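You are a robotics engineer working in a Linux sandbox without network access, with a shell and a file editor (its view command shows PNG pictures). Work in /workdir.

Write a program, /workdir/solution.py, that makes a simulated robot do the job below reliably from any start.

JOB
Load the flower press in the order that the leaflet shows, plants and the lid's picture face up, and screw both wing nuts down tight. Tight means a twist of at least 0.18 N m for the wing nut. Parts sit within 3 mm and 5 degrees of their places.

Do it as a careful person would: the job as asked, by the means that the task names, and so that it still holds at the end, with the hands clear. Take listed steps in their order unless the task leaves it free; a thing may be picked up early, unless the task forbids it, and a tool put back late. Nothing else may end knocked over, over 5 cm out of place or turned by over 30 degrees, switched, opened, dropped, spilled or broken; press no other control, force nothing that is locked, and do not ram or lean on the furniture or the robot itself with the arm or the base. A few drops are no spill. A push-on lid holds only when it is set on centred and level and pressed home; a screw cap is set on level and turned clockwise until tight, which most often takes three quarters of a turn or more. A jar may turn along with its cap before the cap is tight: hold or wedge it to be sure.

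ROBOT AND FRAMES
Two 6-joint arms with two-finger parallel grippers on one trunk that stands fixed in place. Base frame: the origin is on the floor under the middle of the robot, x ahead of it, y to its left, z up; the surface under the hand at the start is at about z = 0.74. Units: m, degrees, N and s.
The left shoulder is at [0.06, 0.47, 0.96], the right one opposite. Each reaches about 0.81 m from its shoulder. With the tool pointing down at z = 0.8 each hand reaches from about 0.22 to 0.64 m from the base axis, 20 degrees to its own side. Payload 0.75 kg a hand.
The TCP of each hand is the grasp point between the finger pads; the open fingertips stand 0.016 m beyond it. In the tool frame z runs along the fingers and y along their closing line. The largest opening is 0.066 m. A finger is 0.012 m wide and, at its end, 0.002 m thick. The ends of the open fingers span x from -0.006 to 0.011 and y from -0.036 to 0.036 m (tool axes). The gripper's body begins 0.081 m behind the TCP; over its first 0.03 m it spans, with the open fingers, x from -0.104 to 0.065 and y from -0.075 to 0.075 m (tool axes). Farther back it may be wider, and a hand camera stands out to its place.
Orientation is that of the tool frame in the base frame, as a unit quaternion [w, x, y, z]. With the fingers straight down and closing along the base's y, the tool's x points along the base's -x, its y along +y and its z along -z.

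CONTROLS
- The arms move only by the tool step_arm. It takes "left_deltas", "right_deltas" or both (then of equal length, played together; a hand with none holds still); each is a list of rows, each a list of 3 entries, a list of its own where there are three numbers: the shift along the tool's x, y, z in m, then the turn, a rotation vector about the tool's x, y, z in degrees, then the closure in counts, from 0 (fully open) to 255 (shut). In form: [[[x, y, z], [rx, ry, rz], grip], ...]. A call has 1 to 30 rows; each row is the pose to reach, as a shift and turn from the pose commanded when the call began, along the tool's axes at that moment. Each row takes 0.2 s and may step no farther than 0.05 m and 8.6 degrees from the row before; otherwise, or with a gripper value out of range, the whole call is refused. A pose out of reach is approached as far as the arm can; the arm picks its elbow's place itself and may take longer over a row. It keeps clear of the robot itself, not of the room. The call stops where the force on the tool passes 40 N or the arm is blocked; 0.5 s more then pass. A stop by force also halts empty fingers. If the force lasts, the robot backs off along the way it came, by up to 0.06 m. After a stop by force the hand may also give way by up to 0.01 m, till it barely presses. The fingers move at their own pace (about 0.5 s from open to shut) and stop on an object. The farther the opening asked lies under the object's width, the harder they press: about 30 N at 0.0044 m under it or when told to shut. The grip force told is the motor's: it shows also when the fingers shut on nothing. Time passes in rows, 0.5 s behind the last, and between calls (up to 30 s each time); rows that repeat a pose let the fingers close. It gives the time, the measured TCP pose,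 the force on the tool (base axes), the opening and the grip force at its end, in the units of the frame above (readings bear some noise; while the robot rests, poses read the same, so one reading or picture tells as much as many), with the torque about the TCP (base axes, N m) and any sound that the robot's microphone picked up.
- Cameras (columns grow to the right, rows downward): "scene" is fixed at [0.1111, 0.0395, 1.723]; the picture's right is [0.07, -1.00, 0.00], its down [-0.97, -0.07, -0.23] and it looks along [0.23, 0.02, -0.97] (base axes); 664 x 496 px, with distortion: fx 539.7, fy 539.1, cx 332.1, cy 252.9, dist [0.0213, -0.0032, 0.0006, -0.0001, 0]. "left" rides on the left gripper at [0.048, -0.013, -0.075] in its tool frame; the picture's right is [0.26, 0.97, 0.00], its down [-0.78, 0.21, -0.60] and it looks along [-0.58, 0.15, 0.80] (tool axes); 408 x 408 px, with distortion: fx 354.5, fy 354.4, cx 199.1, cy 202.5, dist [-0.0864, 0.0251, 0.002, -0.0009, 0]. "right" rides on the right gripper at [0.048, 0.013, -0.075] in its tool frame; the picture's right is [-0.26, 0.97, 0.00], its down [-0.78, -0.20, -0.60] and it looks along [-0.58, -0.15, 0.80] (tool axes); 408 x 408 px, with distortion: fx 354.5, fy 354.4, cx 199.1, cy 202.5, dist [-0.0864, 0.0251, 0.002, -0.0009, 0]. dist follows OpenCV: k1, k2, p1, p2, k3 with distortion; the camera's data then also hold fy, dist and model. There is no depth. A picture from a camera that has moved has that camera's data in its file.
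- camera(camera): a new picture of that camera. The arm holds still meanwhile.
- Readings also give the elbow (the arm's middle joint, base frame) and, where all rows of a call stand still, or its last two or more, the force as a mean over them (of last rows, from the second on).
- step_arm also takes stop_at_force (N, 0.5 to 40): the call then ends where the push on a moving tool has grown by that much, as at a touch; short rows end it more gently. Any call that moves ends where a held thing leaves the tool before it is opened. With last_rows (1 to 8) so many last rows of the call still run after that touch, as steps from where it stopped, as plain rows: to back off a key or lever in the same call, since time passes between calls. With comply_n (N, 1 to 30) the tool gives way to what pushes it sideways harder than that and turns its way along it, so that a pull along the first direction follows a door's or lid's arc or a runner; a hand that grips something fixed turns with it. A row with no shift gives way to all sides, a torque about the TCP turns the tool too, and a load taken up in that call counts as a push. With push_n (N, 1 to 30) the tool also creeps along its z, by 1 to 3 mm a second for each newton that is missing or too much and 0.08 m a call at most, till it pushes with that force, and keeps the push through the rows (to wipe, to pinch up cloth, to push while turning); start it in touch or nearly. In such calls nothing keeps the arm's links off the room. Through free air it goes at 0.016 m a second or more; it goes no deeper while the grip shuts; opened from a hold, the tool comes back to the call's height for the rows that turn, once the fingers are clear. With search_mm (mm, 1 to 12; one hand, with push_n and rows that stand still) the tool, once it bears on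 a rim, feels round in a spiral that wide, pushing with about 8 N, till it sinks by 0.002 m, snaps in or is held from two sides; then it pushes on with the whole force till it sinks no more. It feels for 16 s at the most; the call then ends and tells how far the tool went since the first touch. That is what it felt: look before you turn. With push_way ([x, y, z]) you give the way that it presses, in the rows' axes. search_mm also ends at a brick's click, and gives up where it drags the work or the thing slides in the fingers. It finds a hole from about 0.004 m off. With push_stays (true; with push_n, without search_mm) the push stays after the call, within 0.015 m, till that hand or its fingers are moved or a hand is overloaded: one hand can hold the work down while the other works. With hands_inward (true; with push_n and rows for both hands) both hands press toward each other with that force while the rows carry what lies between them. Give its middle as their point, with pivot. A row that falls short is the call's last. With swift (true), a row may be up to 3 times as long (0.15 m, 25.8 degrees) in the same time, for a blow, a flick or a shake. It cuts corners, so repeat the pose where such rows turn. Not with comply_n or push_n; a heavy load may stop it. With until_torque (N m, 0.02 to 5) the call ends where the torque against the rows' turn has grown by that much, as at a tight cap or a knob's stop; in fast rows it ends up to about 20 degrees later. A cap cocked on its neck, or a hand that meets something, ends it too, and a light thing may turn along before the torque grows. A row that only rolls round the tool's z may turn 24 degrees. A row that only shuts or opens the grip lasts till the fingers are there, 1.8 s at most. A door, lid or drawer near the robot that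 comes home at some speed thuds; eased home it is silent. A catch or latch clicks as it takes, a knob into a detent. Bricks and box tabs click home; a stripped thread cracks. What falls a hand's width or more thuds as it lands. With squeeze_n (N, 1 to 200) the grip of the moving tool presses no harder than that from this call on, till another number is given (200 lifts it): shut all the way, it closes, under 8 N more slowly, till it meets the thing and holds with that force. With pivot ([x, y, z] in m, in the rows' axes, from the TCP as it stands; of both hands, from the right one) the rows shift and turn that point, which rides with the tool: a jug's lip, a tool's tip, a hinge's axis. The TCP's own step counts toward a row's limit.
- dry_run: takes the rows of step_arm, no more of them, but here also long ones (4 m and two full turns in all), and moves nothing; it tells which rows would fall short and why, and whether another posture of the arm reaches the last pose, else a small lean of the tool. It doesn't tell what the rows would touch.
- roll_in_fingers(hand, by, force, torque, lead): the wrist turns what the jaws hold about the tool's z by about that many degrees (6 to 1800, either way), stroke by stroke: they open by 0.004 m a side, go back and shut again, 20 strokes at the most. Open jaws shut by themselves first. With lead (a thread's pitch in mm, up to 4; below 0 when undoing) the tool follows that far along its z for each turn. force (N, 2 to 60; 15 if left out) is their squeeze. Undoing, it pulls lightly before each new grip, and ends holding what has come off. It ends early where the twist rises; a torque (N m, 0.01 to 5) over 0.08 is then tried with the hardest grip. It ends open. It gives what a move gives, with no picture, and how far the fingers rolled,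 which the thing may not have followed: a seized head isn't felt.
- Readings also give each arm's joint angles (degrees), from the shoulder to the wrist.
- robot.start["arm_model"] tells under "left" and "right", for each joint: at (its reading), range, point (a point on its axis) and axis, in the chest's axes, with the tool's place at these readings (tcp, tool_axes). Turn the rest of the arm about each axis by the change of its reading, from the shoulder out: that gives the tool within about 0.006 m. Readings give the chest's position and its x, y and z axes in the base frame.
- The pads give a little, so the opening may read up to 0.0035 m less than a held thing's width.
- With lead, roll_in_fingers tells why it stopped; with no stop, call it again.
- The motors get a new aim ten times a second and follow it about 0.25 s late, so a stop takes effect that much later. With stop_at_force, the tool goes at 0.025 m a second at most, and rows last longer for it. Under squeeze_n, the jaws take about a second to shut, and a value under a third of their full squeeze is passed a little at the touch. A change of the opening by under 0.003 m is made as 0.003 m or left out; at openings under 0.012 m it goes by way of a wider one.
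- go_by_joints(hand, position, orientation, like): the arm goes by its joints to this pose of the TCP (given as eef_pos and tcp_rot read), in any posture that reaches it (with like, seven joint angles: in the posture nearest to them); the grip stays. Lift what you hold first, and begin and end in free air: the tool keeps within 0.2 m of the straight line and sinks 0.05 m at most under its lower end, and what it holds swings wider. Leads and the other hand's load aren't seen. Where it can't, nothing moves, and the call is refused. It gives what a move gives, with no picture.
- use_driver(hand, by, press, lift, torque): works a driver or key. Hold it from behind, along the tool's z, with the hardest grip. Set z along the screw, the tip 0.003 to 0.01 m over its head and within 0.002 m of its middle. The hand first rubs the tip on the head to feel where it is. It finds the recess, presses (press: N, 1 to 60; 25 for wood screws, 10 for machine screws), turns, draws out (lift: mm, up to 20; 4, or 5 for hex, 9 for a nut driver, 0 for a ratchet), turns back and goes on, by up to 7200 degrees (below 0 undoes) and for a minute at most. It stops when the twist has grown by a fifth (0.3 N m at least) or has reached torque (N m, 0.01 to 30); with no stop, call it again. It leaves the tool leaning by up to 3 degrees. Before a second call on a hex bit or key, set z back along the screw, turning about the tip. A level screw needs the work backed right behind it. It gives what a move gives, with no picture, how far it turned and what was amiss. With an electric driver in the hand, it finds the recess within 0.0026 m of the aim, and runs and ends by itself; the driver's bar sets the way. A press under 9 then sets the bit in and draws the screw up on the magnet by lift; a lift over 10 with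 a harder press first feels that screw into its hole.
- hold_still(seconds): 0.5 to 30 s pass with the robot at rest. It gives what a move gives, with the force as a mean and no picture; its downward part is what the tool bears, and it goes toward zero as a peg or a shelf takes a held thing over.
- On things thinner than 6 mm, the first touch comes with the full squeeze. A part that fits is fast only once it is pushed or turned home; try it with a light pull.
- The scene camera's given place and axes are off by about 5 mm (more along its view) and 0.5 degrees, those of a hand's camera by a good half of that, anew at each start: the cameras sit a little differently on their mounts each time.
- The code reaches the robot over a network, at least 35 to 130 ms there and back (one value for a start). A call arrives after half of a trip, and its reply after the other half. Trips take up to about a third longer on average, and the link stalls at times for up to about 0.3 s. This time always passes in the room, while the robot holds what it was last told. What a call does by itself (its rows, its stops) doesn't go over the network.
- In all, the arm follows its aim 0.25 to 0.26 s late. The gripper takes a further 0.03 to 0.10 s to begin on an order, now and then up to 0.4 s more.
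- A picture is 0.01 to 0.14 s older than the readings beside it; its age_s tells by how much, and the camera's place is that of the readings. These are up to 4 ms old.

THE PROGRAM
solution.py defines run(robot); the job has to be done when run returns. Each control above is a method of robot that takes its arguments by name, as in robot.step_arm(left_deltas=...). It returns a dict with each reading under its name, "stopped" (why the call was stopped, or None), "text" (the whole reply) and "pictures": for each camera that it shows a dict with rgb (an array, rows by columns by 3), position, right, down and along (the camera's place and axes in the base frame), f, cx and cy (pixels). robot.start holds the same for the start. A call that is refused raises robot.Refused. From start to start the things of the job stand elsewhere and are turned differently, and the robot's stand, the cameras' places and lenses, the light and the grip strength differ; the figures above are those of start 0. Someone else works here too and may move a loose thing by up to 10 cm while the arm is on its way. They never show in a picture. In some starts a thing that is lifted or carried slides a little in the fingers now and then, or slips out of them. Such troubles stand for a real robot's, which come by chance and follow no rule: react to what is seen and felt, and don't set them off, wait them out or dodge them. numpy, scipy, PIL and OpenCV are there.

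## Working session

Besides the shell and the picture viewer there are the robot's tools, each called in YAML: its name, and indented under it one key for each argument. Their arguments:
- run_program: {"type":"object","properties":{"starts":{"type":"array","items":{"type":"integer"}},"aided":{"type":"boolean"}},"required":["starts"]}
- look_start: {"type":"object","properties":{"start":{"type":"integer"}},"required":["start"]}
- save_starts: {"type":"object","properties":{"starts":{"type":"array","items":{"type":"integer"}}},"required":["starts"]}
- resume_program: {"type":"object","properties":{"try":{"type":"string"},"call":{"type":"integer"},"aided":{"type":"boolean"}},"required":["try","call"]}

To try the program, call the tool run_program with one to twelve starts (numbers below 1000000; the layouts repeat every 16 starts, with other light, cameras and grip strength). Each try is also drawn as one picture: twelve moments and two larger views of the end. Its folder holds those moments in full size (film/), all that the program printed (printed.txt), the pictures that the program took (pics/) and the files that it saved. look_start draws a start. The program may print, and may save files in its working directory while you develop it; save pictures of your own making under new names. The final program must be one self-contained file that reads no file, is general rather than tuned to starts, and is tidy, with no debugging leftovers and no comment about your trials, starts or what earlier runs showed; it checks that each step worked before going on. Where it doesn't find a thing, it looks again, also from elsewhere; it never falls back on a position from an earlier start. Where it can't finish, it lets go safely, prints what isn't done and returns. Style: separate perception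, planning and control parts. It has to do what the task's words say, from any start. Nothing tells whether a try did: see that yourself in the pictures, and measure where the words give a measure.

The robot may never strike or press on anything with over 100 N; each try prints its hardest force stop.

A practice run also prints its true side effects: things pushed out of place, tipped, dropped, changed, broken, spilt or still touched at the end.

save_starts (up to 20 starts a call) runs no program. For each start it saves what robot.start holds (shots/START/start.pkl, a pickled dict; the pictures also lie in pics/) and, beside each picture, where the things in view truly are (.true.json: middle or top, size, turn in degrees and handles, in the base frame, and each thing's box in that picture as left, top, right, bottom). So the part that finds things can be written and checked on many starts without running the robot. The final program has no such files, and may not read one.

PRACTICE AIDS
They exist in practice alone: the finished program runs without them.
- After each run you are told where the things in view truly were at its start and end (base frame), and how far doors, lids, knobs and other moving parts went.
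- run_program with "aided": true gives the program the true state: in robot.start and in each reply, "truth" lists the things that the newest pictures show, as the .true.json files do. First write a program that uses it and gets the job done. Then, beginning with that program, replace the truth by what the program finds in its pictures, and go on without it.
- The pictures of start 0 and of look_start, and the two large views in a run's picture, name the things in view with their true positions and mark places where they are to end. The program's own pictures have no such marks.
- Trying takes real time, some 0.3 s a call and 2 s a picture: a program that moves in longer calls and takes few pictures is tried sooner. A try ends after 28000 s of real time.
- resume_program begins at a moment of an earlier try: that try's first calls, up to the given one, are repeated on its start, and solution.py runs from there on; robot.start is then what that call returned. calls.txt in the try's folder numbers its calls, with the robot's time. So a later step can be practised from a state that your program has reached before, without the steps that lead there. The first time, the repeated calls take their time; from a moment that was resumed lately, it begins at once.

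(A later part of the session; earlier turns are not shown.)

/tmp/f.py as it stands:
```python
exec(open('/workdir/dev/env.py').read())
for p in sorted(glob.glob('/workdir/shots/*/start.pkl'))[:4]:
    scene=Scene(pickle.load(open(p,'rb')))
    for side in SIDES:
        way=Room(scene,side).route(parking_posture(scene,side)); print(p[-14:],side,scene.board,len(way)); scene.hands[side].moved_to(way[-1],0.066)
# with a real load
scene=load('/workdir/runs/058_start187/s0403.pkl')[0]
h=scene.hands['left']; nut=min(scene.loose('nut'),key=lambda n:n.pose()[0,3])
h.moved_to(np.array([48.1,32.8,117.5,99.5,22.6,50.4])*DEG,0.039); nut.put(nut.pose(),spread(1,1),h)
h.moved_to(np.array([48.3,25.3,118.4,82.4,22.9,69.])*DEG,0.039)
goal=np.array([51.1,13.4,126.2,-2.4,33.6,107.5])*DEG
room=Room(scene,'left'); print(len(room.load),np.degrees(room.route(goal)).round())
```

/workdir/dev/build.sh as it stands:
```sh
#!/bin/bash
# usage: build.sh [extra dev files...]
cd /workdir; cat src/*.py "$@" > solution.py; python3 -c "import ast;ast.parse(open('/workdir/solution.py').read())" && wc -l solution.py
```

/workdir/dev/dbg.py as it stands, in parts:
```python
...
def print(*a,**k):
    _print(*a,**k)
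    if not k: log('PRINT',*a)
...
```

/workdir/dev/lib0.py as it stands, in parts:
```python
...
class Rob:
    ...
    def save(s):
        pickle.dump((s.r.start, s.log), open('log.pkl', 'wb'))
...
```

resume_program:
  try: "060_start216"
  call: 220
  aided: true

```text
start 216: the program ran to its end; ended at 795 s after 122 calls; force stops 0; side effects: none; picture: runs/063_start216/film.png
truly, at the start (base frame, m): flower press base middle [0.501, 0.112, 0.769], turned -90.0 degrees; corrugated card middle [0.327, 0.229, 0.757], turned -89.0 degrees; pansy blotter middle [0.325, -0.002, 0.765], turned -91.0 degrees; corrugated card middle [0.415, 0.228, 0.757], turned -92.0 degrees; fern blotter middle [0.414, -0.003, 0.765], turned -89.0 degrees; corrugated card middle [0.587, 0.227, 0.757], turned -89.0 degrees; flower press lid middle [0.372, -0.108, 0.756], turned 29.0 degrees; wing nut middle [0.473, 0.252, 0.753], turned 78.0 degrees; wing nut middle [0.509, -0.127, 0.747], turned -146.0 degrees; flower press board middle [0.451, 0.113, 0.747], turned -90.0 degrees
truly, at the end (base frame, m): flower press base middle [0.516, 0.108, 0.769], turned -87.0 degrees; corrugated card middle [0.515, 0.108, 0.766], turned -87.0 degrees; pansy blotter middle [0.515, 0.107, 0.763], turned -87.0 degrees; corrugated card middle [0.517, 0.107, 0.76], turned -87.0 degrees; fern blotter middle [0.463, 0.07, 0.754], turned -87.0 degrees; corrugated card middle [0.587, 0.227, 0.757], turned -89.0 degrees; flower press lid middle [0.467, -0.176, 0.746], turned -1.0 degrees; wing nut middle [0.473, 0.252, 0.753], turned 78.0 degrees; wing nut middle [0.509, -0.127, 0.747], turned -146.0 degrees
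Trying again, as the left arm was stopped in row 5 (left hand): the held thing left the tool; the commanded pose is now the measured one
Trying again, as the left hand does not hold what it should
The press is loaded and both wing nuts are tight.
calls 122 robot s 795 real s 318 cpu 110
```

```bash
cd /workdir && grep -v -E "pic cand|aim" runs/063_start216/log.txt | cut -c1-220 | head -150; sed -n 95,200p src/80_skills.py
```

```text
   0    0  SURVEY
   1    0    SEAT card@[520 104 762] t0
   1    0    -> True
   1    0    SEAT pansy@[520 104 764] t0
   1    0    -> True
   1    0    SEAT card@[520 104 768] t0
   1    0    -> True
   2    0    pic scene 0.95 573 | card 118/118
   5  490    pic left 0.95 508 | card 142/142
   7  494    pic left 0.93 336 | card 56/56
   9  497    pic left 0.92 318 | card 76/76
  14  512    pic right FAILED
  16  516    pic right 0.95 410 | card 142/142
  18  522    pic right 0.98 415 | card 135/135
  20  531    FIND_PRESS 
  20  531    -> True
  20  531  => base@[512 106 758] t0 lid@[ 473 -178  752] t0 card@[591 225 759] t0 fern@[460  68 760] t24 nut@[468 252 757] t114 nut@[ 522 -138  750] t95
  20  531    vs lid[ 6 -2  0] y0 t0/0 card[ 4 -2  0] y0 t0/0 fern[ 5 -2  1] y-0 t24/24 nut[ 4 -2  0] y1 t114/118 nut[ 7 -4  2] y8 t95/96
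  20  531  SEAT fern@[460  68 760] t24
  20  531  -> False
  20  531  PUT_ASIDE fern@[460  68 760] t24 6.380575261884981
  20  531  LOAD grip(left w56 lean8 x0 c6.4)->[512 106 770] t0 lean8 fern@[460  68 760] t24
  20  531    TAKE fern@[460  68 760] t24 grip(left w56 lean8 x0 c6.4)->[512 106 770] t0 lean8
  25  569      pic left 0.89 387 | lid 144/165 fern 65/66 nut 76/99
  25  569      pic scene 0.90 706 | base 18/18 lid 148/160 card 118/118 nut 87/100 nut 76/105
  25  569        vs fern[0 1 1] y-0 t24/24
  27  571      pic left 0.88 303 | lid 132/173 fern 66/66
  27  571        vs fern[0 1 1] y-0 t24/24
  33  578      pic left 0.95 154 | fern 71/71
  33  578      CLOSE_IN fern@[460  68 759] t24 grip(left w56 lean8 x0 c6.4)->[512 106 770] t0 lean8
  41  586      pic left 0.79 219 | lid 95/137 fern 61/64
  42  588      TEXT stopped in row 5 (left hand): the held thing left the tool; the commanded pose is now the measured one
  42  588      !! the left arm was stopped in row 5 (left hand): the held thing left the tool; the commanded pose is now the measured one
  42  588    !! the left arm was stopped in row 5 (left hand): the held thing left the tool; the commanded pose is now the measured one
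  42  588  PRINT Trying again, as the left arm was stopped in row 5 (left hand): the held thing left the tool; the commanded pose is now the measured one
  42  588  RECOVER
  51  604  SURVEY
  55  612    pic scene 0.88 929 | base 47/85 lid 145/160 card 118/118 nut 85/100 nut 77/105
  58  621    pic left 0.89 593 | base 33/71 card 142/142 nut 89/102
  60  624    pic left 0.86 587 | base 21/63 lid 178/184 card 48/48 nut 79/103
  62  627    pic left 0.84 386 | base 31/63 card 115/115 nut 87/101
  67  645    pic right 0.89 845 | base 22/70 lid 146/146 card 142/142 nut 56/76 nut 84/104
  69  649    pic right 0.82 379 | base 22/56 card 139/142 nut 56/83
  71  652    pic right 0.81 390 | base 18/69 card 142/142 nut 64/92
  73  660    FIND_PRESS 
  73  660    -> False
  73  660    FIND_PRESS 
  73  660    -> True
  73  660  => base@[512 106 758] t0 lid@[ 472 -178  752] t0 card@[591 225 759] t0 fern@[459  70 758] t20 nut@[468 252 757] t113 nut@[ 518 -138  751] t94
  73  660    vs lid[0 1 0] y0 t0/0 card[0 1 0] y0 t0/0 fern[0 1 0] y0 t20/21 nut[-1  1  0] y1 t113/118 nut[-1  0  3] y0 t94/96
  73  660  PUT_ASIDE fern@[459  70 758] t20 6.363483349604703
  73  660  LOAD grip(left w56 lean8 x0 c6.4)->[512 106 770] t0 lean8 fern@[459  70 758] t20
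  73  660    TAKE fern@[459  70 758] t20 grip(left w56 lean8 x0 c6.4)->[512 106 770] t0 lean8
  78  698      pic left 0.87 372 | lid 153/177 fern 42/42 nut 72/100
  78  698      pic scene 0.88 658 | base 16/16 lid 145/160 card 118/118 nut 81/100 nut 78/105
  78  698        vs fern[0 1 1] y0 t21/21
  80  700      pic left 0.90 294 | lid 147/181 fern 51/51
  80  700        vs fern[0 1 0] y0 t21/21
  86  706      pic left 0.81 226 | lid 102/148 fern 45/45
  86  706      CLOSE_IN fern@[459  70 758] t21 grip(left w56 lean8 x0 c6.4)->[512 106 770] t0 lean8
  93  718      !! the left hand does not hold what it should
  93  718    !! the left hand does not hold what it should
  93  718  PRINT Trying again, as the left hand does not hold what it should
  93  718  RECOVER
  99  727  SURVEY
 103  735    pic scene 0.89 874 | base 25/45 lid 146/160 card 118/118 nut 82/100 nut 78/105
 107  748    pic left 0.86 373 | base 8/29 card 142/142 nut 76/98
 109  752    pic left 0.95 847 | base 23/40 lid 182/184 card 116/119 nut 77/92
 111  756    pic left 0.86 373 | base 16/39 card 76/76 nut 62/84
 116  777    pic right 0.88 742 | base 9/22 lid 49/49 card 139/142 nut 66/82 nut 87/105
 118  781    pic right 0.92 475 | card 142/142 nut 66/81
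 120  787    pic right 0.94 487 | base 4/19 card 71/71 nut 88/96
 122  795    FIND_PRESS 
 122  795    -> True
 122  795  => base@[521 106 758] t0 lid@[ 471 -178  752] t0 card@[591 225 759] t0 fern@[468  68 755] t13 nut@[467 252 756] t110 nut@[ 517 -139  750] t91
 122  795    vs lid[-1  1  0] y0 t0/0 card[0 0 0] y0 t0/0 fern[0 0 0] y0 t13/14 nut[-1  0 -1] y1 t110/118 nut[-2  0  3] y-7 t91/96
 122  795  PRINT The press is loaded and both wing nuts are tight.
 122  795  PRINT calls 122 robot s 795 real s 318 cpu 110
        """Look at a nut closely, from two sides."""
        spot = apply(nut.pose(), NUT.middle)
        side = min(SIDES, key=lambda side: self.scene.hands[side].distance(spot))
        self.park(OTHER[side])
        sights = []

        def apart(camera):
            return sum(-0.5 * abs(np.arccos(camera[:3, 2] @ sight.to_camera[2, :3] * 0.999) - 0.8) for sight in sights)

        for elevations in ((35, 45), (45, 60, 75)):
            if (self.face(side, spot + ring(0.02, 8), (0.17, 0.21, 0.26), elevations, apart)
                    or self.face(side, spot + ring(0.02, 8), (0.3, 0.36), (35, 50, 65), apart)):
                view = self.rig.view(side)
                self.scene.register(view, without=[nut])
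                sights.append(self.scene.sight(view))
        self.scene.examine_nut(nut, sights)
        self.rig.look(side)

    def review_press(self, side):
        """Stand back and find the press again, which may have turned or slid."""
        scene = self.scene
        self.face(side, apply(scene.base.pose(), BASE.rim), (0.26, 0.32, 0.38), (45, 60))
        views = [self.rig.view(camera) for camera in ("scene", side)]
        scene.board.loosen(BOARD_SHIFT)
        for view in views:
            scene.register(view, without=scene.press())
        if not scene.find_press([scene.sight(view) for view in views]):
            raise Trouble("the press is not where it was")

    def reach_for(self, thing, grip):
        """Bring the open fingers around a thing, looking at it on the way down."""
        arm, moving = self.arms[grip.side], self.scene.base if thing.holder else thing
        self.park(OTHER[grip.side])
        arm.go_to(raised(thing.pose() @ grip.tool, 0.045))
        arm.set_gap(min(grip.width + LEEWAY, OPEN_GAP))
        self.watch([grip.side, "scene"], {moving: NUDGE})
        arm.move(raised(thing.pose() @ grip.tool, 0.020))
        self.watch([grip.side], {moving: 0.3 * NUDGE})
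        arm.move(raised(thing.pose() @ grip.tool, 0.005), 0.004)
        arm.settle(thing.pose() @ grip.tool)
        self.rig.look(grip.side)

    def close_in(self, plate, grip):
        """Narrow the fingers around a tilted plate and sink, so that the lower one comes down beside the edge."""
        arm = self.arms[grip.side]
        arm.set_gap(grip.width + 0.003)
        arm.settle(raised(plate.pose() @ grip.tool, -MM))
        arm.relax()

    def clasp(self, grip, squeeze):
        self.arms[grip.side].set_gap(0, squeeze)
        self.check_hold(grip)

    def check_hold(self, grip):
        if abs(self.arms[grip.side].hand.gap - grip.width) > 0.004:
            raise Trouble("the %s hand does not hold what it should" % grip.side)

    def look_at_load(self, thing, grip):
        """See how a held thing sits in the fingers; where glare hides a plate from the hand, from above."""
        self.check_hold(grip)
        try:
            self.watch([grip.side], {thing: SLIP})
        except Trouble:
            if thing.kind == "nut":
                raise
            self.watch(["scene"], {thing: SLIP})

    def let_go(self, grip, room=0.016):
        self.arms[grip.side].set_gap(min(grip.width + room, OPEN_GAP))
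        self.origins.pop(grip.side, None)

    def take(self, thing, grip):
        """Lift a loose thing, and see how it sits in the fingers."""
        arm = self.arms[grip.side]
        self.reach_for(thing, grip)
        if thing.kind not in ("nut", "lid") and abs(thing.pose()[2, 1]) > np.sin(8 * DEG):
            self.close_in(thing, grip)
        self.origins[grip.side] = arm.hand.pose()
        self.clasp(grip, SQUEEZE[thing.kind])
        thing.put(thing.pose(), spread(2, 6) if thing.kind == "nut" else spread(1.5, 2), arm.hand)
        self.rig.look(grip.side)
        arm.rise(0.045)
        self.look_at_load(thing, grip)

    def set_down(self, thing, grip):
        """Lower a held thing until it touches the floor at its goal, and leave it there."""
        arm = self.arms[grip.side]
        arm.go_to(raised(grip.goal @ inverse(thing.local()), 0.04))
        self.look_at_load(thing, grip)
        tool = raised(grip.goal @ inverse(thing.local()), MM)
        arm.move(raised(tool, 0.008))
        arm.settle(tool, 2 * MM)
        self.let_go(grip)
        thing.put(grip.goal, spread(3, 10) if thing.kind == "nut" else spread((2, 2, 0.3), (0.3, 0.2, 1.5)))
        arm.rise()
        arm.set_gap(OPEN_GAP)

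    def lay_flat(self, plate, grip):
        """Pinch the upper edge of a leaning plate, lay it against a rest, and draw back so that it tips onto that."""
        arm = self.arms[grip.side]
        self.park(OTHER[grip.side])
        arm.go_to(raised(plate.pose() @ grip.tool, 0.04))
        arm.set_gap(EDGE_WIDTH + LEEWAY)
        for distance in (0.018, 0):
            self.rig.look(grip.side, without=[plate])
            arm.settle(plate.pose() @ grip.tool @ shift(z=-distance))
```

```bash
cd /workdir && export OMP_NUM_THREADS=1 && dev/build.sh && grep -n -i -E "truth|pickle|open\(|DBG" solution.py; awk 'length>120' solution.py | wc -l; python3 -m pyflakes solution.py 2>&1 | head; diff /tmp/solution_060.py solution.py; timeout 60 python3 /tmp/f.py 2>&1 | tail -8
```

```text
2843 solution.py
0
python3.13: No module named pyflakes
1625a1626
> TIP_CORNER = 0.0058  # how far the corners of a fingertip stand from its middle
1647c1648
<         height = 0.0058 * abs(np.sin(lean * DEG)) - PLATE_WIDTH / 2 * abs(np.sin(cant * DEG)) - depth
---
>         height = TIP_CORNER * abs(np.sin(lean * DEG)) - PLATE_WIDTH / 2 * abs(np.sin(cant * DEG)) - depth
1697,1698c1698,1701
<         picking, strain = working_postures(room.hand, start @ tool), room.hand.kinematics.strain
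<         on_surface = plate.kind != "lid" and apply(tool, FINGERTIP)[2] > -plate.shape.thickness
---
>         depth = TIP_CORNER * abs(tool[2, 0]) - apply(tool, FINGERTIP)[2]
>         on_surface = plate.kind != "lid" and depth < plate.shape.thickness
>         landing = raised(start @ tool, on_surface * LEEWAY * abs(start[2, 1]))  # an open finger meets the floor early
>         picking, strain = working_postures(room.hand, landing), room.hand.kinematics.strain
2380a2384,2390
>     def close_in(self, plate, grip):
>         """Narrow the fingers around a tilted plate and sink, so that the lower one comes down beside the edge."""
>         arm = self.arms[grip.side]
>         arm.set_gap(grip.width + 0.003)
>         arm.settle(raised(plate.pose() @ grip.tool, -MM))
>         arm.relax()
> 
2406a2417,2418
>         if thing.kind not in ("nut", "lid") and abs(thing.pose()[2, 1]) > np.sin(8 * DEG):
>             self.close_in(thing, grip)
2533c2545,2546
< PATIENCE = 6  # so many mishaps are borne without any progress, and four times as many in all
---
> SECOND_BEST = 20  # the cost of laying a nut down elsewhere than planned
> PATIENCE = 12  # so many mishaps are borne without any progress, and four times as many in all
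2683a2697
>             goals += [(cost + SECOND_BEST, goal) for cost, goal in lying_goals(room, turner)]
2687c2701
<                 raise Trouble("a wing nut has turned in the fingers")
---
>                 raise Trouble("there is no place for the wing nut as it sits in the fingers")
ts/1/start.pkl left None 1
ts/1/start.pkl right None 1
s/10/start.pkl left None 1
s/10/start.pkl right None 1
s/11/start.pkl left None 1
s/11/start.pkl right None 1
3 [[ 45.  20. 116.  36.  34.  89.]
 [ 51.  13. 126.  -2.  34. 108.]]
```

```bash
cd /workdir && sed -n 2668,2712p solution.py; grep -n "def lying_goals" -A32 solution.py; cp solution.py /tmp/solution_064.py; cp -r src /tmp/src_064
```

```text
            raise Trouble("a wing nut is not to be seen")
        for nut in scene.loose("nut"):
            if not plan_nut_pick(scene, nut, side):
                if not self.move_nut(nut, side):
                    raise Trouble("a wing nut is out of reach")
                return None
        bolts = bare or [bolt for bolt in (0, 1) if not self.is_tight(bolt)]
        bolt = min(bolts, key=self.strayed)
        if self.strayed(bolt):
            return self.slide_press(plan_turning_place(scene, bolt))
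        if bolt in bare:
            self.start_nut(scene.loose("nut")[0], bolt, side)
        return self.screw_down(bolt, side, 1.6 * MM if bolt in bare else -np.inf)

    def strayed(self, bolt):
        """Whether the press stands badly for work on a bolt: out of reach, askew, or close to the rests."""
        scene = self.scene
        now, planned = scene.base.pose(), scene.kit() @ plan_turning_place(scene, bolt)
        on_board = inverse(scene.kit()) @ now
        return (out_of_bounds(scene, bolt, now) > max(out_of_bounds(scene, bolt, planned) + 0.008, 0.003)
                or abs(heading(on_board)) > 12 * DEG or abs(on_board[1, 3]) > LANE + 0.008)

    def move_nut(self, nut, turner):
        """One pick and place toward having a nut upright for the hand that is to turn it. Tells if there is one."""
        grip = plan_nut_move(self.scene, nut, turner)
        if grip:
            self.take(nut, grip)
            room = Room(self.scene, grip.side, other_arm=False)
            goals = upright_goals(room, turner, 28) if slant(grip.goal) < 45 * DEG else [(0, grip.goal)]
            goals += [(cost + SECOND_BEST, goal) for cost, goal in lying_goals(room, turner)]
            goals = [(cost + fall / MM, raised(goal, fall)) for cost, goal in goals for fall in (0, 1.5 * MM, 4 * MM)]
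            grip = next(set_downs(room, [Grip(grip.side, inverse(nut.local()), None, grip.width)], goals), None)
            if not grip:
                raise Trouble("there is no place for the wing nut as it sits in the fingers")
            self.set_down(nut, grip)
            self.examined.discard(nut)
        return bool(grip)

    def start_nut(self, nut, bolt, side):
        """Put a nut on its bolt, and turn it under a light push until the thread has taken."""
        scene, arm, grip = self.scene, self.arms[side], plan_nut_pick(self.scene, nut, side)
        self.take(nut, grip)
        self.lower_onto_bolts(nut, grip, plan_nut_start(scene, nut, bolt, side), np.zeros((1, 3)), 0.002)
        self.park(OTHER[side])
        arm.swing(raised(turned(arm.hand.pose(), FIRST_TURN), -PITCH / 2), 4 * DEG, sink=0.004)
1892:def lying_goals(room, turner):
1893-    """Poses of a nut lying on its hub, each with its cost; best point their wings to the hand that is to turn it."""
1894-    goals, hand = [], room.scene.hands[turner]
1895-    for spot, yaw in itertools.product(free_spots(room), range(0, 360, 30)):
1896-        pose = resting_on(spot, turn(z=yaw * DEG) @ turn(x=90 * DEG))
1897-        toward = pose[:3, 2] @ unit((hand.kinematics.shoulder - spot) * [1, 1, 0])
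1898-        if spot[2] < BOARD_Z + MM:
1899-            goals.append((6 * abs(hand.distance(spot) - 0.48) + 1 - toward + 8 * exposure(room.scene, spot), pose))
1900-    return goals
1901-
1902-
1903-def plan_nut_move(scene, nut, turner):
1904-    """The next pick and place on the way to having a nut upright for the hand that is to turn it, or None.
1905-
1906-    A nut that cannot be stood up well from where it lies is first laid where, and how, it can.
1907-    """
1908-    rooms = [Room(scene, side, ignore=[nut], other_arm=False) for side in SIDES]
1909-
1910-    def moves(pose, goals):
1911-        return heapq.merge(*[set_downs(room, wing_grips(room, pose) + hub_grips(room, pose), goals) for room in rooms],
1912-                           key=lambda grip: grip.cost)
1913-
1914-    def cost_to_stand(pose):
1915-        return min((grip.cost for grip in itertools.islice(moves(pose, upright), 1)), default=np.inf)
1916-
1917-    upright = upright_goals(rooms[0], turner, 21)
1918-    best = next(moves(nut.pose(), upright), None)
1919-    least, layings = best.cost if best else np.inf, moves(nut.pose(), lying_goals(rooms[0], turner))
1920-    for grip in itertools.islice(layings, 20) if least > TWO_MOVES else ():
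1921-        spot = np.r_[apply(grip.goal, NUT.middle)[:2], apply(grip.goal, NUT.corners)[:, 2].min()]
1922-        tipped = frame(grip.goal[:3, :3]) @ turn(x=6 * DEG)
1923-        at_rest = [resting_on(spot, tipped @ turn(z=roll * DEG)) for roll in (11, -11)]
1924-        onward = max(map(cost_to_stand, at_rest))
```

run_program:
  starts: [220,221,222,223,224]

```text
start 220: the program ran to its end; ended at 2083 s after 1021 calls; force stops 0; side effects: none; picture: runs/064_start220/film.png
truly, at the start (base frame, m): flower press base middle [0.5, 0.074, 0.769], turned -90.0 degrees; corrugated card middle [0.325, 0.189, 0.757], turned -89.0 degrees; pansy blotter middle [0.325, -0.041, 0.756], turned -91.0 degrees; corrugated card middle [0.413, 0.189, 0.757], turned -91.0 degrees; fern blotter middle [0.413, -0.041, 0.756], turned -89.0 degrees; corrugated card middle [0.585, 0.19, 0.757], turned -88.0 degrees; flower press lid middle [0.404, -0.075, 0.763], turned 1.0 degrees; wing nut middle [0.528, 0.207, 0.753], turned -89.0 degrees; wing nut middle [0.529, -0.127, 0.753], turned 102.0 degrees; flower press board middle [0.45, 0.074, 0.747], turned -90.0 degrees; flower press leaflet middle [0.74, 0.055, 0.873], turned -90.0 degrees
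truly, at the end (base frame, m): flower press base middle [0.5, 0.077, 0.769], turned -90.0 degrees; corrugated card middle [0.499, 0.076, 0.766], turned -90.0 degrees; pansy blotter middle [0.499, 0.077, 0.763], turned -90.0 degrees; corrugated card middle [0.499, 0.077, 0.76], turned -90.0 degrees; fern blotter middle [0.499, 0.076, 0.769], turned -90.0 degrees; corrugated card middle [0.499, 0.076, 0.772], turned -90.0 degrees; flower press lid middle [0.5, 0.076, 0.78], turned -90.0 degrees; wing nut middle [0.5, 0.153, 0.796], turned -126.0 degrees; wing nut middle [0.501, 0.001, 0.796], turned -141.0 degrees
The press is loaded and both wing nuts are tight.

start 221: the program ran to its end; ended at 2785 s after 1288 calls; force stops 0; side effects: none; picture: runs/064_start221/film.png
truly, at the start (base frame, m): flower press base middle [0.505, 0.055, 0.769], turned -90.0 degrees; corrugated card middle [0.33, 0.17, 0.757], turned -89.0 degrees; pansy blotter middle [0.33, -0.062, 0.767], turned -91.0 degrees; corrugated card middle [0.418, 0.17, 0.757], turned -92.0 degrees; fern blotter middle [0.418, -0.06, 0.767], turned -89.0 degrees; corrugated card middle [0.59, 0.17, 0.757], turned -89.0 degrees; flower press lid middle [0.373, -0.149, 0.758], turned -168.0 degrees; wing nut middle [0.451, 0.318, 0.747], turned 171.0 degrees; wing nut middle [0.557, -0.21, 0.747], turned -164.0 degrees; flower press board middle [0.455, 0.055, 0.747], turned -90.0 degrees; flower press leaflet middle [0.74, 0.055, 0.873], turned -90.0 degrees
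truly, at the end (base frame, m): flower press base middle [0.503, 0.056, 0.769], turned -90.0 degrees; corrugated card middle [0.503, 0.055, 0.766], turned -91.0 degrees; pansy blotter middle [0.503, 0.056, 0.763], turned -91.0 degrees; corrugated card middle [0.503, 0.056, 0.76], turned -91.0 degrees; fern blotter middle [0.503, 0.055, 0.769], turned -91.0 degrees; corrugated card middle [0.503, 0.055, 0.772], turned -90.0 degrees; flower press lid middle [0.503, 0.056, 0.78], turned -90.0 degrees; wing nut middle [0.503, 0.132, 0.796], turned -129.0 degrees; wing nut middle [0.503, -0.02, 0.796], turned -143.0 degrees
Trying again, as the pansy is not where it was
Trying again, as the left arm was stopped in row 7 (left hand): the held thing left the tool; the commanded pose is now the measured one
Trying again, as the lid is not where it was
The press is loaded and both wing nuts are tight.

start 222: the program ran to its end; ended at 1983 s after 938 calls; force stops 0; side effects: none; picture: runs/064_start222/film.png
truly, at the start (base frame, m): flower press base middle [0.455, 0.205, 0.769], turned -90.0 degrees; corrugated card middle [0.28, 0.32, 0.757], turned -89.0 degrees; pansy blotter middle [0.28, 0.09, 0.756], turned -91.0 degrees; corrugated card middle [0.368, 0.32, 0.757], turned -91.0 degrees; fern blotter middle [0.368, 0.09, 0.756], turned -89.0 degrees; corrugated card middle [0.54, 0.32, 0.757], turned -89.0 degrees; flower press lid middle [0.451, -0.005, 0.752], turned 65.0 degrees; wing nut middle [0.461, 0.443, 0.752], turned 122.0 degrees; wing nut middle [0.344, -0.022, 0.753], turned -168.0 degrees; flower press board middle [0.405, 0.205, 0.747], turned -90.0 degrees; flower press leaflet middle [0.69, 0.205, 0.873],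 turned -90.0 degrees
truly, at the end (base frame, m): flower press base middle [0.456, 0.207, 0.769], turned -90.0 degrees; corrugated card middle [0.455, 0.206, 0.772], turned -90.0 degrees; pansy blotter middle [0.455, 0.207, 0.763], turned -90.0 degrees; corrugated card middle [0.455, 0.206, 0.766], turned -90.0 degrees; fern blotter middle [0.455, 0.206, 0.769], turned -90.0 degrees; corrugated card middle [0.455, 0.207, 0.76], turned -90.0 degrees; flower press lid middle [0.456, 0.206, 0.78], turned 90.0 degrees; wing nut middle [0.456, 0.131, 0.796], turned 45.0 degrees; wing nut middle [0.456, 0.283, 0.796], turned -113.0 degrees; flower press board middle [0.405, 0.207, 0.747], turned -90.0 degrees
The press is loaded and both wing nuts are tight.

start 223: the program ran to its end; ended at 2373 s after 1135 calls; force stops 0; side effects: none; picture: runs/064_start223/film.png
truly, at the start (base frame, m): flower press base middle [0.555, 0.205, 0.769], turned -90.0 degrees; corrugated card middle [0.38, 0.32, 0.757], turned -89.0 degrees; pansy blotter middle [0.38, 0.09, 0.756], turned -91.0 degrees; corrugated card middle [0.468, 0.32, 0.757], turned -91.0 degrees; fern blotter middle [0.468, 0.09, 0.756], turned -89.0 degrees; corrugated card middle [0.64, 0.32, 0.757], turned -88.0 degrees; flower press lid middle [0.418, 0.103, 0.763], turned 179.0 degrees; wing nut middle [0.483, 0.45, 0.747], turned -69.0 degrees; wing nut middle [0.58, -0.034, 0.748], turned -161.0 degrees; flower press board middle [0.505, 0.205, 0.747], turned -90.0 degrees
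truly, at the end (base frame, m): flower press base middle [0.555, 0.207, 0.769], turned -90.0 degrees; corrugated card middle [0.555, 0.206, 0.766], turned -90.0 degrees; pansy blotter middle [0.555, 0.207, 0.763], turned -90.0 degrees; corrugated card middle [0.555, 0.207, 0.76], turned -90.0 degrees; corrugated card middle [0.554, 0.206, 0.772], turned -90.0 degrees; flower press lid middle [0.554, 0.208, 0.78], turned 90.0 degrees; wing nut middle [0.555, 0.131, 0.796], turned -134.0 degrees; wing nut middle [0.555, 0.283, 0.796], turned -112.0 degrees
Trying again, as the left arm was stopped in row 8 (left hand): the held thing left the tool; the commanded pose is now the measured one
Trying again, as the left arm was stopped in row 7 (left hand): the held thing left the tool; the commanded pose is now the measured one
Trying again, as the left arm was stopped in row 6 (left hand): the held thing left the tool; the commanded pose is now the measured one
The press is loaded and both wing nuts are tight.

start 224: the program ran to its end; ended at 1917 s after 966 calls; force stops 0; side effects: none; picture: runs/064_start224/film.png
truly, at the start (base frame, m): flower press base middle [0.455, 0.105, 0.769], turned -90.0 degrees; corrugated card middle [0.28, 0.22, 0.757], turned -89.0 degrees; pansy blotter middle [0.28, -0.01, 0.756], turned -91.0 degrees; corrugated card middle [0.368, 0.22, 0.757], turned -91.0 degrees; fern blotter middle [0.368, -0.01, 0.756], turned -89.0 degrees; corrugated card middle [0.54, 0.22, 0.757], turned -88.0 degrees; flower press lid middle [0.332, 0.013, 0.763], turned 58.0 degrees; wing nut middle [0.458, 0.309, 0.753], turned -91.0 degrees; wing nut middle [0.544, -0.11, 0.753], turned 91.0 degrees; flower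 press board middle [0.405, 0.105, 0.747], turned -90.0 degrees; flower press leaflet middle [0.69, 0.105, 0.873], turned -90.0 degrees
truly, at the end (base frame, m): flower press base middle [0.455, 0.107, 0.769], turned -90.0 degrees; corrugated card middle [0.454, 0.106, 0.772], turned -90.0 degrees; pansy blotter middle [0.454, 0.108, 0.763], turned -90.0 degrees; corrugated card middle [0.454, 0.108, 0.76], turned -90.0 degrees; corrugated card middle [0.454, 0.107, 0.766], turned -90.0 degrees; flower press lid middle [0.453, 0.107, 0.78], turned 90.0 degrees; wing nut middle [0.455, 0.183, 0.796], turned 46.0 degrees; wing nut middle [0.454, 0.031, 0.796], turned 30.0 degrees
The press is loaded and both wing nuts are tight.
```

```bash
cd /workdir; for d in runs/064_start22*; do echo $d $(stat -c '%y' $d/pics/$(ls $d/pics | head -1) | cut -c12-19) $(stat -c '%y' $d/film.png | cut -c12-19); ls $d | tr '\n' ' '; echo; done; ls runs/064_start223/film; tail -6 runs/064_start223/calls.txt | cut -c1-200; cmp solution.py /tmp/solution_064.py && echo same
```

```text
runs/064_start220 00:00:00 00:00:00
calls.txt film film.png pics printed.txt solution.py 
runs/064_start221 00:00:00 00:00:00
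calls.txt film film.png pics printed.txt solution.py 
runs/064_start222 00:00:00 00:00:00
calls.txt film film.png pics printed.txt solution.py 
runs/064_start223 00:00:00 00:00:00
calls.txt film film.png pics printed.txt solution.py 
runs/064_start224 00:00:00 00:00:00
calls.txt film film.png pics printed.txt solution.py 
00_0s.png
01_102s.png
02_276s.png
03_508s.png
04_872s.png
05_1083s.png
06_1503s.png
07_1822s.png
08_2049s.png
09_2099s.png
10_2314s.png
11_2373s.png
1130 2358.8 s step_arm
1131 2358.9 s camera
1132 2360.4 s camera
1133 2366.2 s step_arm
1134 2371.7 s step_arm
1135 2373.2 s step_arm
same
```

View /workdir/runs/064_start223/film.png

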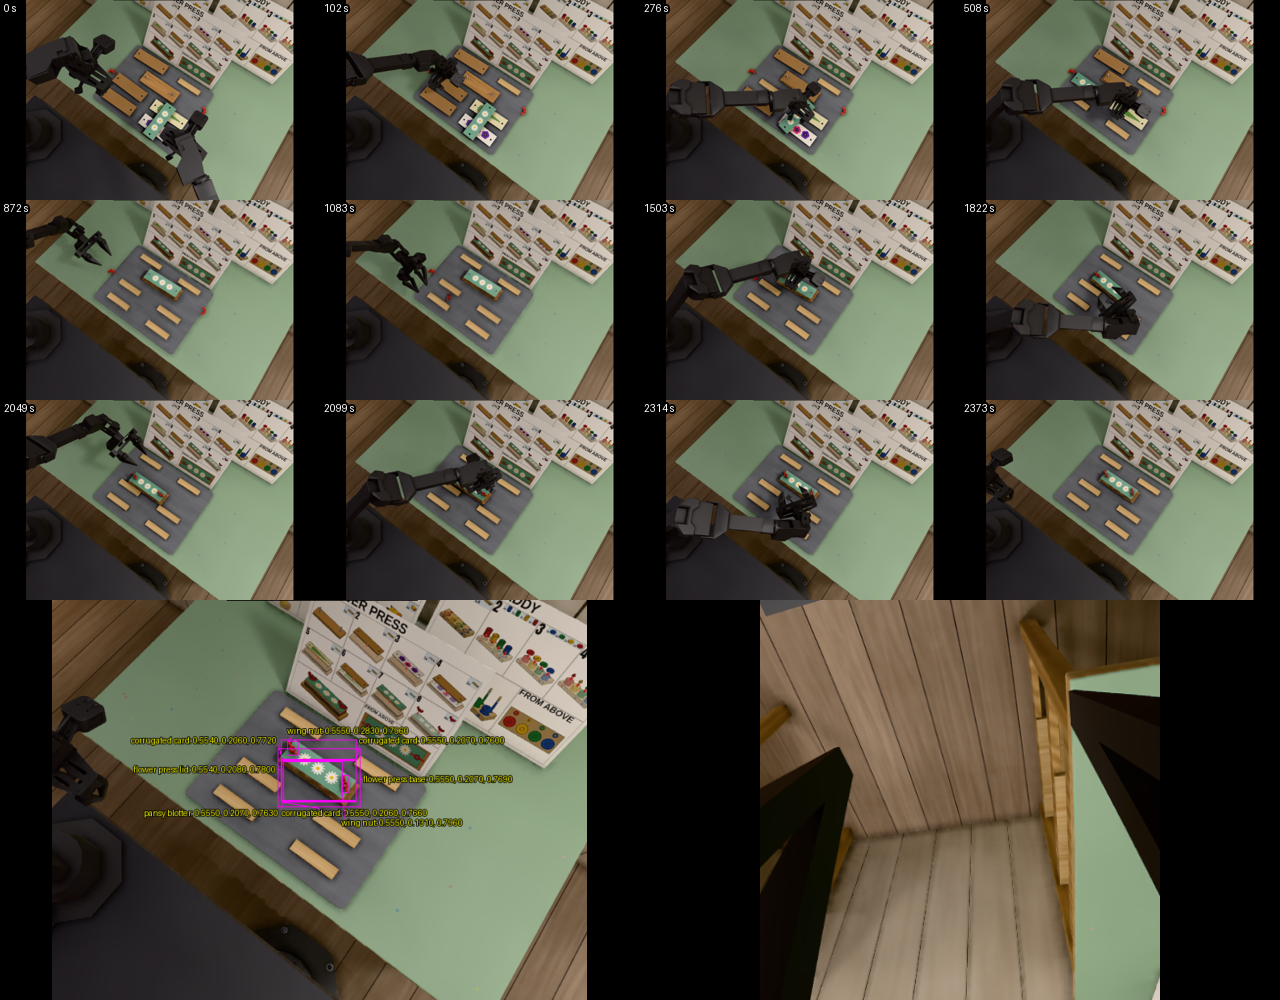

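View /workdir/runs/064_start224/film.png

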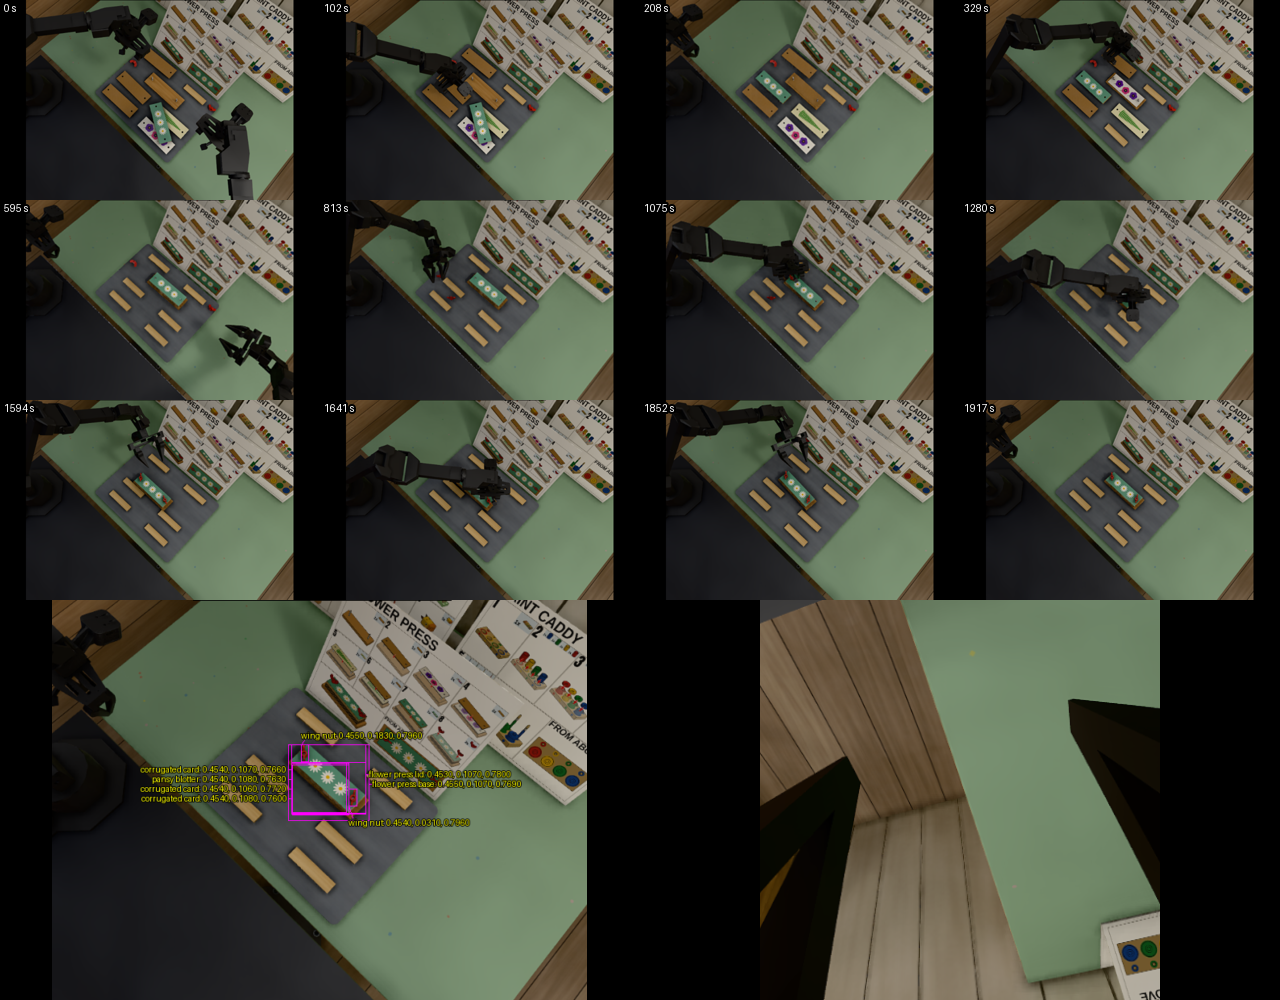

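```bash
cd /workdir && export OMP_NUM_THREADS=1 && python3 - <<'E'
import glob,os,re,json
import numpy as np
from PIL import Image,ImageDraw
rows=[]
for s,(t0,t1) in ((223,(280,880)),(224,(280,600))):
    d='runs/064_start%d'%s
    fs=sorted(glob.glob(d+'/pics/*scene*.png')+glob.glob(d+'/pics/*scene*.jpg'),key=lambda f:int(re.findall(r'\d+',os.path.basename(f))[0]))
    print(s,len(fs),len(os.listdir(d+'/pics')),[os.path.basename(f) for f in fs[:40]])
E
grep -c . runs/064_start223/calls.txt; awk '$2>500 && $2<520' runs/064_start223/calls.txt | head -3;  awk '$2>329 && $2<340' runs/064_start224/calls.txt | head -2
```

```text
223 36 556 ['000_scene.png', '005_scene.png', '006_scene.png', '038_scene.png', '077_scene.png', '098_scene.png', '126_scene.png', '146_scene.png', '173_scene.png', '208_scene.png', '248_scene.png', '273_scene.png', '298_scene.png', '339_scene.png', '389_scene.png', '444_scene.png', '479_scene.png', '508_scene.png', '542_scene.png', '570_scene.png', '600_scene.png', '724_scene.png', '729_scene.png', '745_scene.png', '750_scene.png', '884_scene.png', '890_scene.png', '1002_scene.png', '1009_scene.png', '1025_scene.png', '1032_scene.png', '1128_scene.png', '1134_scene.png', '1150_scene.png', '1155_scene.png', '1171_scene.png']
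224 28 458 ['000_scene.png', '004_scene.png', '005_scene.png', '036_scene.png', '075_scene.png', '096_scene.png', '124_scene.png', '165_scene.png', '203_scene.png', '243_scene.png', '284_scene.png', '346_scene.png', '381_scene.png', '417_scene.png', '449_scene.png', '622_scene.png', '627_scene.png', '642_scene.png', '648_scene.png', '771_scene.png', '777_scene.png', '841_scene.png', '847_scene.png', '862_scene.png', '869_scene.png', '982_scene.png', '988_scene.png', '1004_scene.png']
1135
213 500.8 s step_arm
214 504.7 s step_arm
215 507.0 s step_arm
138 329.3 s step_arm
139 329.3 s camera
```

```bash
cd /workdir && export OMP_NUM_THREADS=1 && python3 - <<'E'
from PIL import Image,ImageDraw
sel=[(223,n) for n in (146,173,208,248,273,298)]+[(224,n) for n in (124,165,203,243,284,1004)]
W=Image.new('RGB',(4*390,3*390))
for i,(s,n) in enumerate(sel):
    im=Image.open('runs/064_start%d/pics/%03d_scene.png'%(s,n)).convert('RGB')
    c=(255,150) if s==223 else (300,205)
    im=im.crop((c[0]-120,c[1]-100,c[0]+130,c[1]+150)).resize((390,390),Image.LANCZOS)
    ImageDraw.Draw(im).text((4,4),'%d/%d'%(s,n),fill='yellow')
    W.paste(im,((i%4)*390,(i//4)*390))
W.save('view/m.png')
E
```

```text
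(no output)
```

View /workdir/view/m.png

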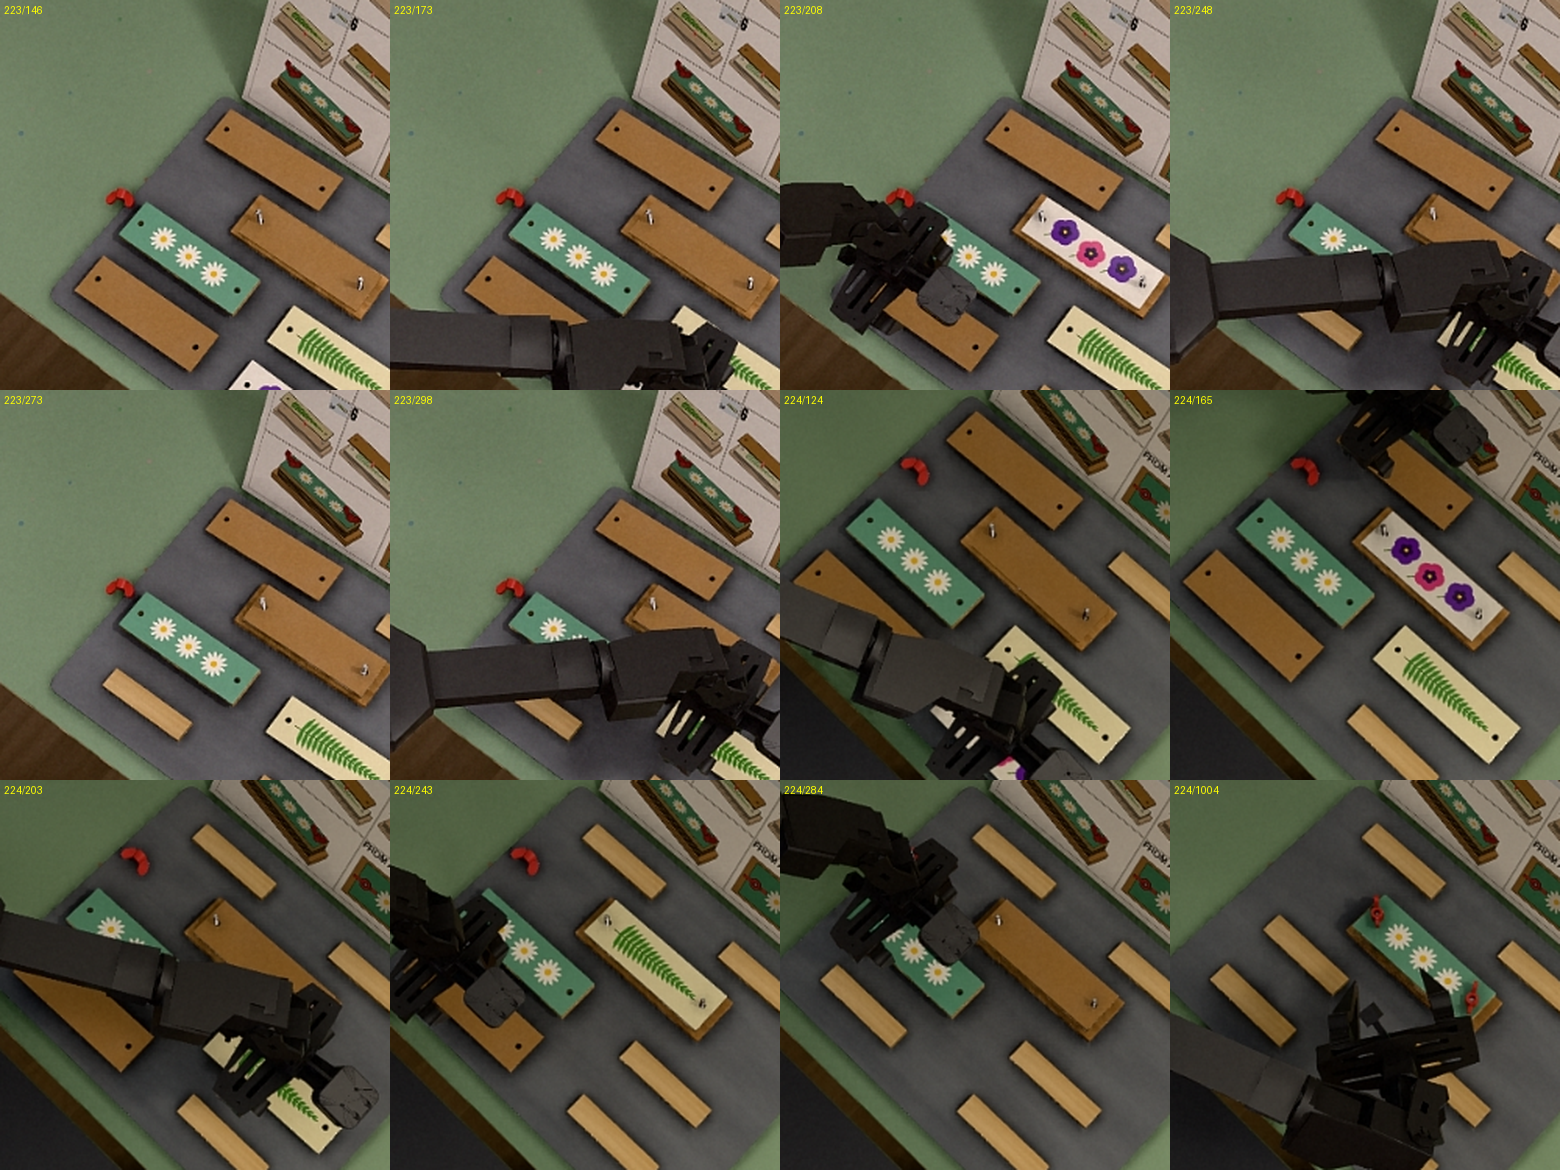

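```bash
cd /workdir && export OMP_NUM_THREADS=1 && python3 - <<'E'
from PIL import Image,ImageDraw
import glob,os,re
num=lambda f:int(re.findall(r'\d+',os.path.basename(f))[0])
f221=sorted(glob.glob('runs/064_start221/pics/*scene.png'),key=num)
sel=['runs/064_start223/pics/%03d_scene.png'%n for n in (339,389,1171)]+f221[4:20]+f221[-1:]
W=Image.new('RGB',(5*310,4*310))
for i,f in enumerate(sel[:20]):
    im=Image.open(f).convert('RGB')
    box=(170,50,420,300) if '223' in f.split('/')[1] else (200,70,490,360)
    im=im.crop(box).resize((310,310),Image.LANCZOS)
    ImageDraw.Draw(im).text((4,4),'%s/%d'%(f.split('/')[1][-3:],num(f)),fill='yellow')
    W.paste(im,((i%5)*310,(i//5)*310))
W.save('view/m.png')
E
grep -n -i -E "0\.18|TIGHT|torque" solution.py | head -20; cat runs/064_start22*/printed.txt | grep -i -E "force|hardest" | head
```

```text
1:"""Load the flower press as its leaflet shows and screw both wing nuts tight.
168:        """Rough torque of the arm's own weight on each joint, in N m."""
229:PLATE_LENGTH, PLATE_WIDTH = 0.180, 0.056
454:TRUNK = [(solid, np.eye(4)) for solid in [box((-0.3, 0.18), (-0.7, 0.7), (0.6, 0.835))]
895:           "white": ((0.04, -0.18, 0.95), (0.09, 0.15, 0.33)),
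1123:        self.tight = {}  # for each tight nut, its heading on the press when it got so
1372:        """Find afresh, and roughly, the nuts that are not yet tight. Close neighbours are told apart by turns."""
1373:        self.pieces = [thing for thing in self.pieces if thing.kind != "nut" or thing in self.tight]
1798:    return np.minimum(back, 0.00575 + 0.18 * back - np.abs(points[..., 0] - FINGERTIP[0]))
2021:    SAG = np.array([0, -0.146, -0.18, 0, 0, 0]) * DEG  # for each N m of load
2166:        """The torque with which the work resists a clockwise turn, the wrist's friction included."""
2167:        return self.rig.reply[self.side + "_ft_torque"][2]
2537:TIGHT = 0.20  # and that which it is seen to bear at least; the job asks for 0.18
2561:        steps += ["tighten the %s wing nut" % SIDES[bolt] for bolt in (0, 1) if not self.is_tight(bolt)]
2565:    def is_tight(self, bolt):
2566:        return bool(self.scene.tight) and self.scene.nut_on(bolt) in self.scene.tight
2593:        elif len(self.scene.tight) < 2:
2660:        """Stand the loose nuts up; then put them on, one by one; then tighten them."""
2674:        bolts = bare or [bolt for bolt in (0, 1) if not self.is_tight(bolt)]
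2736:        """Turn a nut down stroke by stroke, until it is tight or has only some play left under it."""
```

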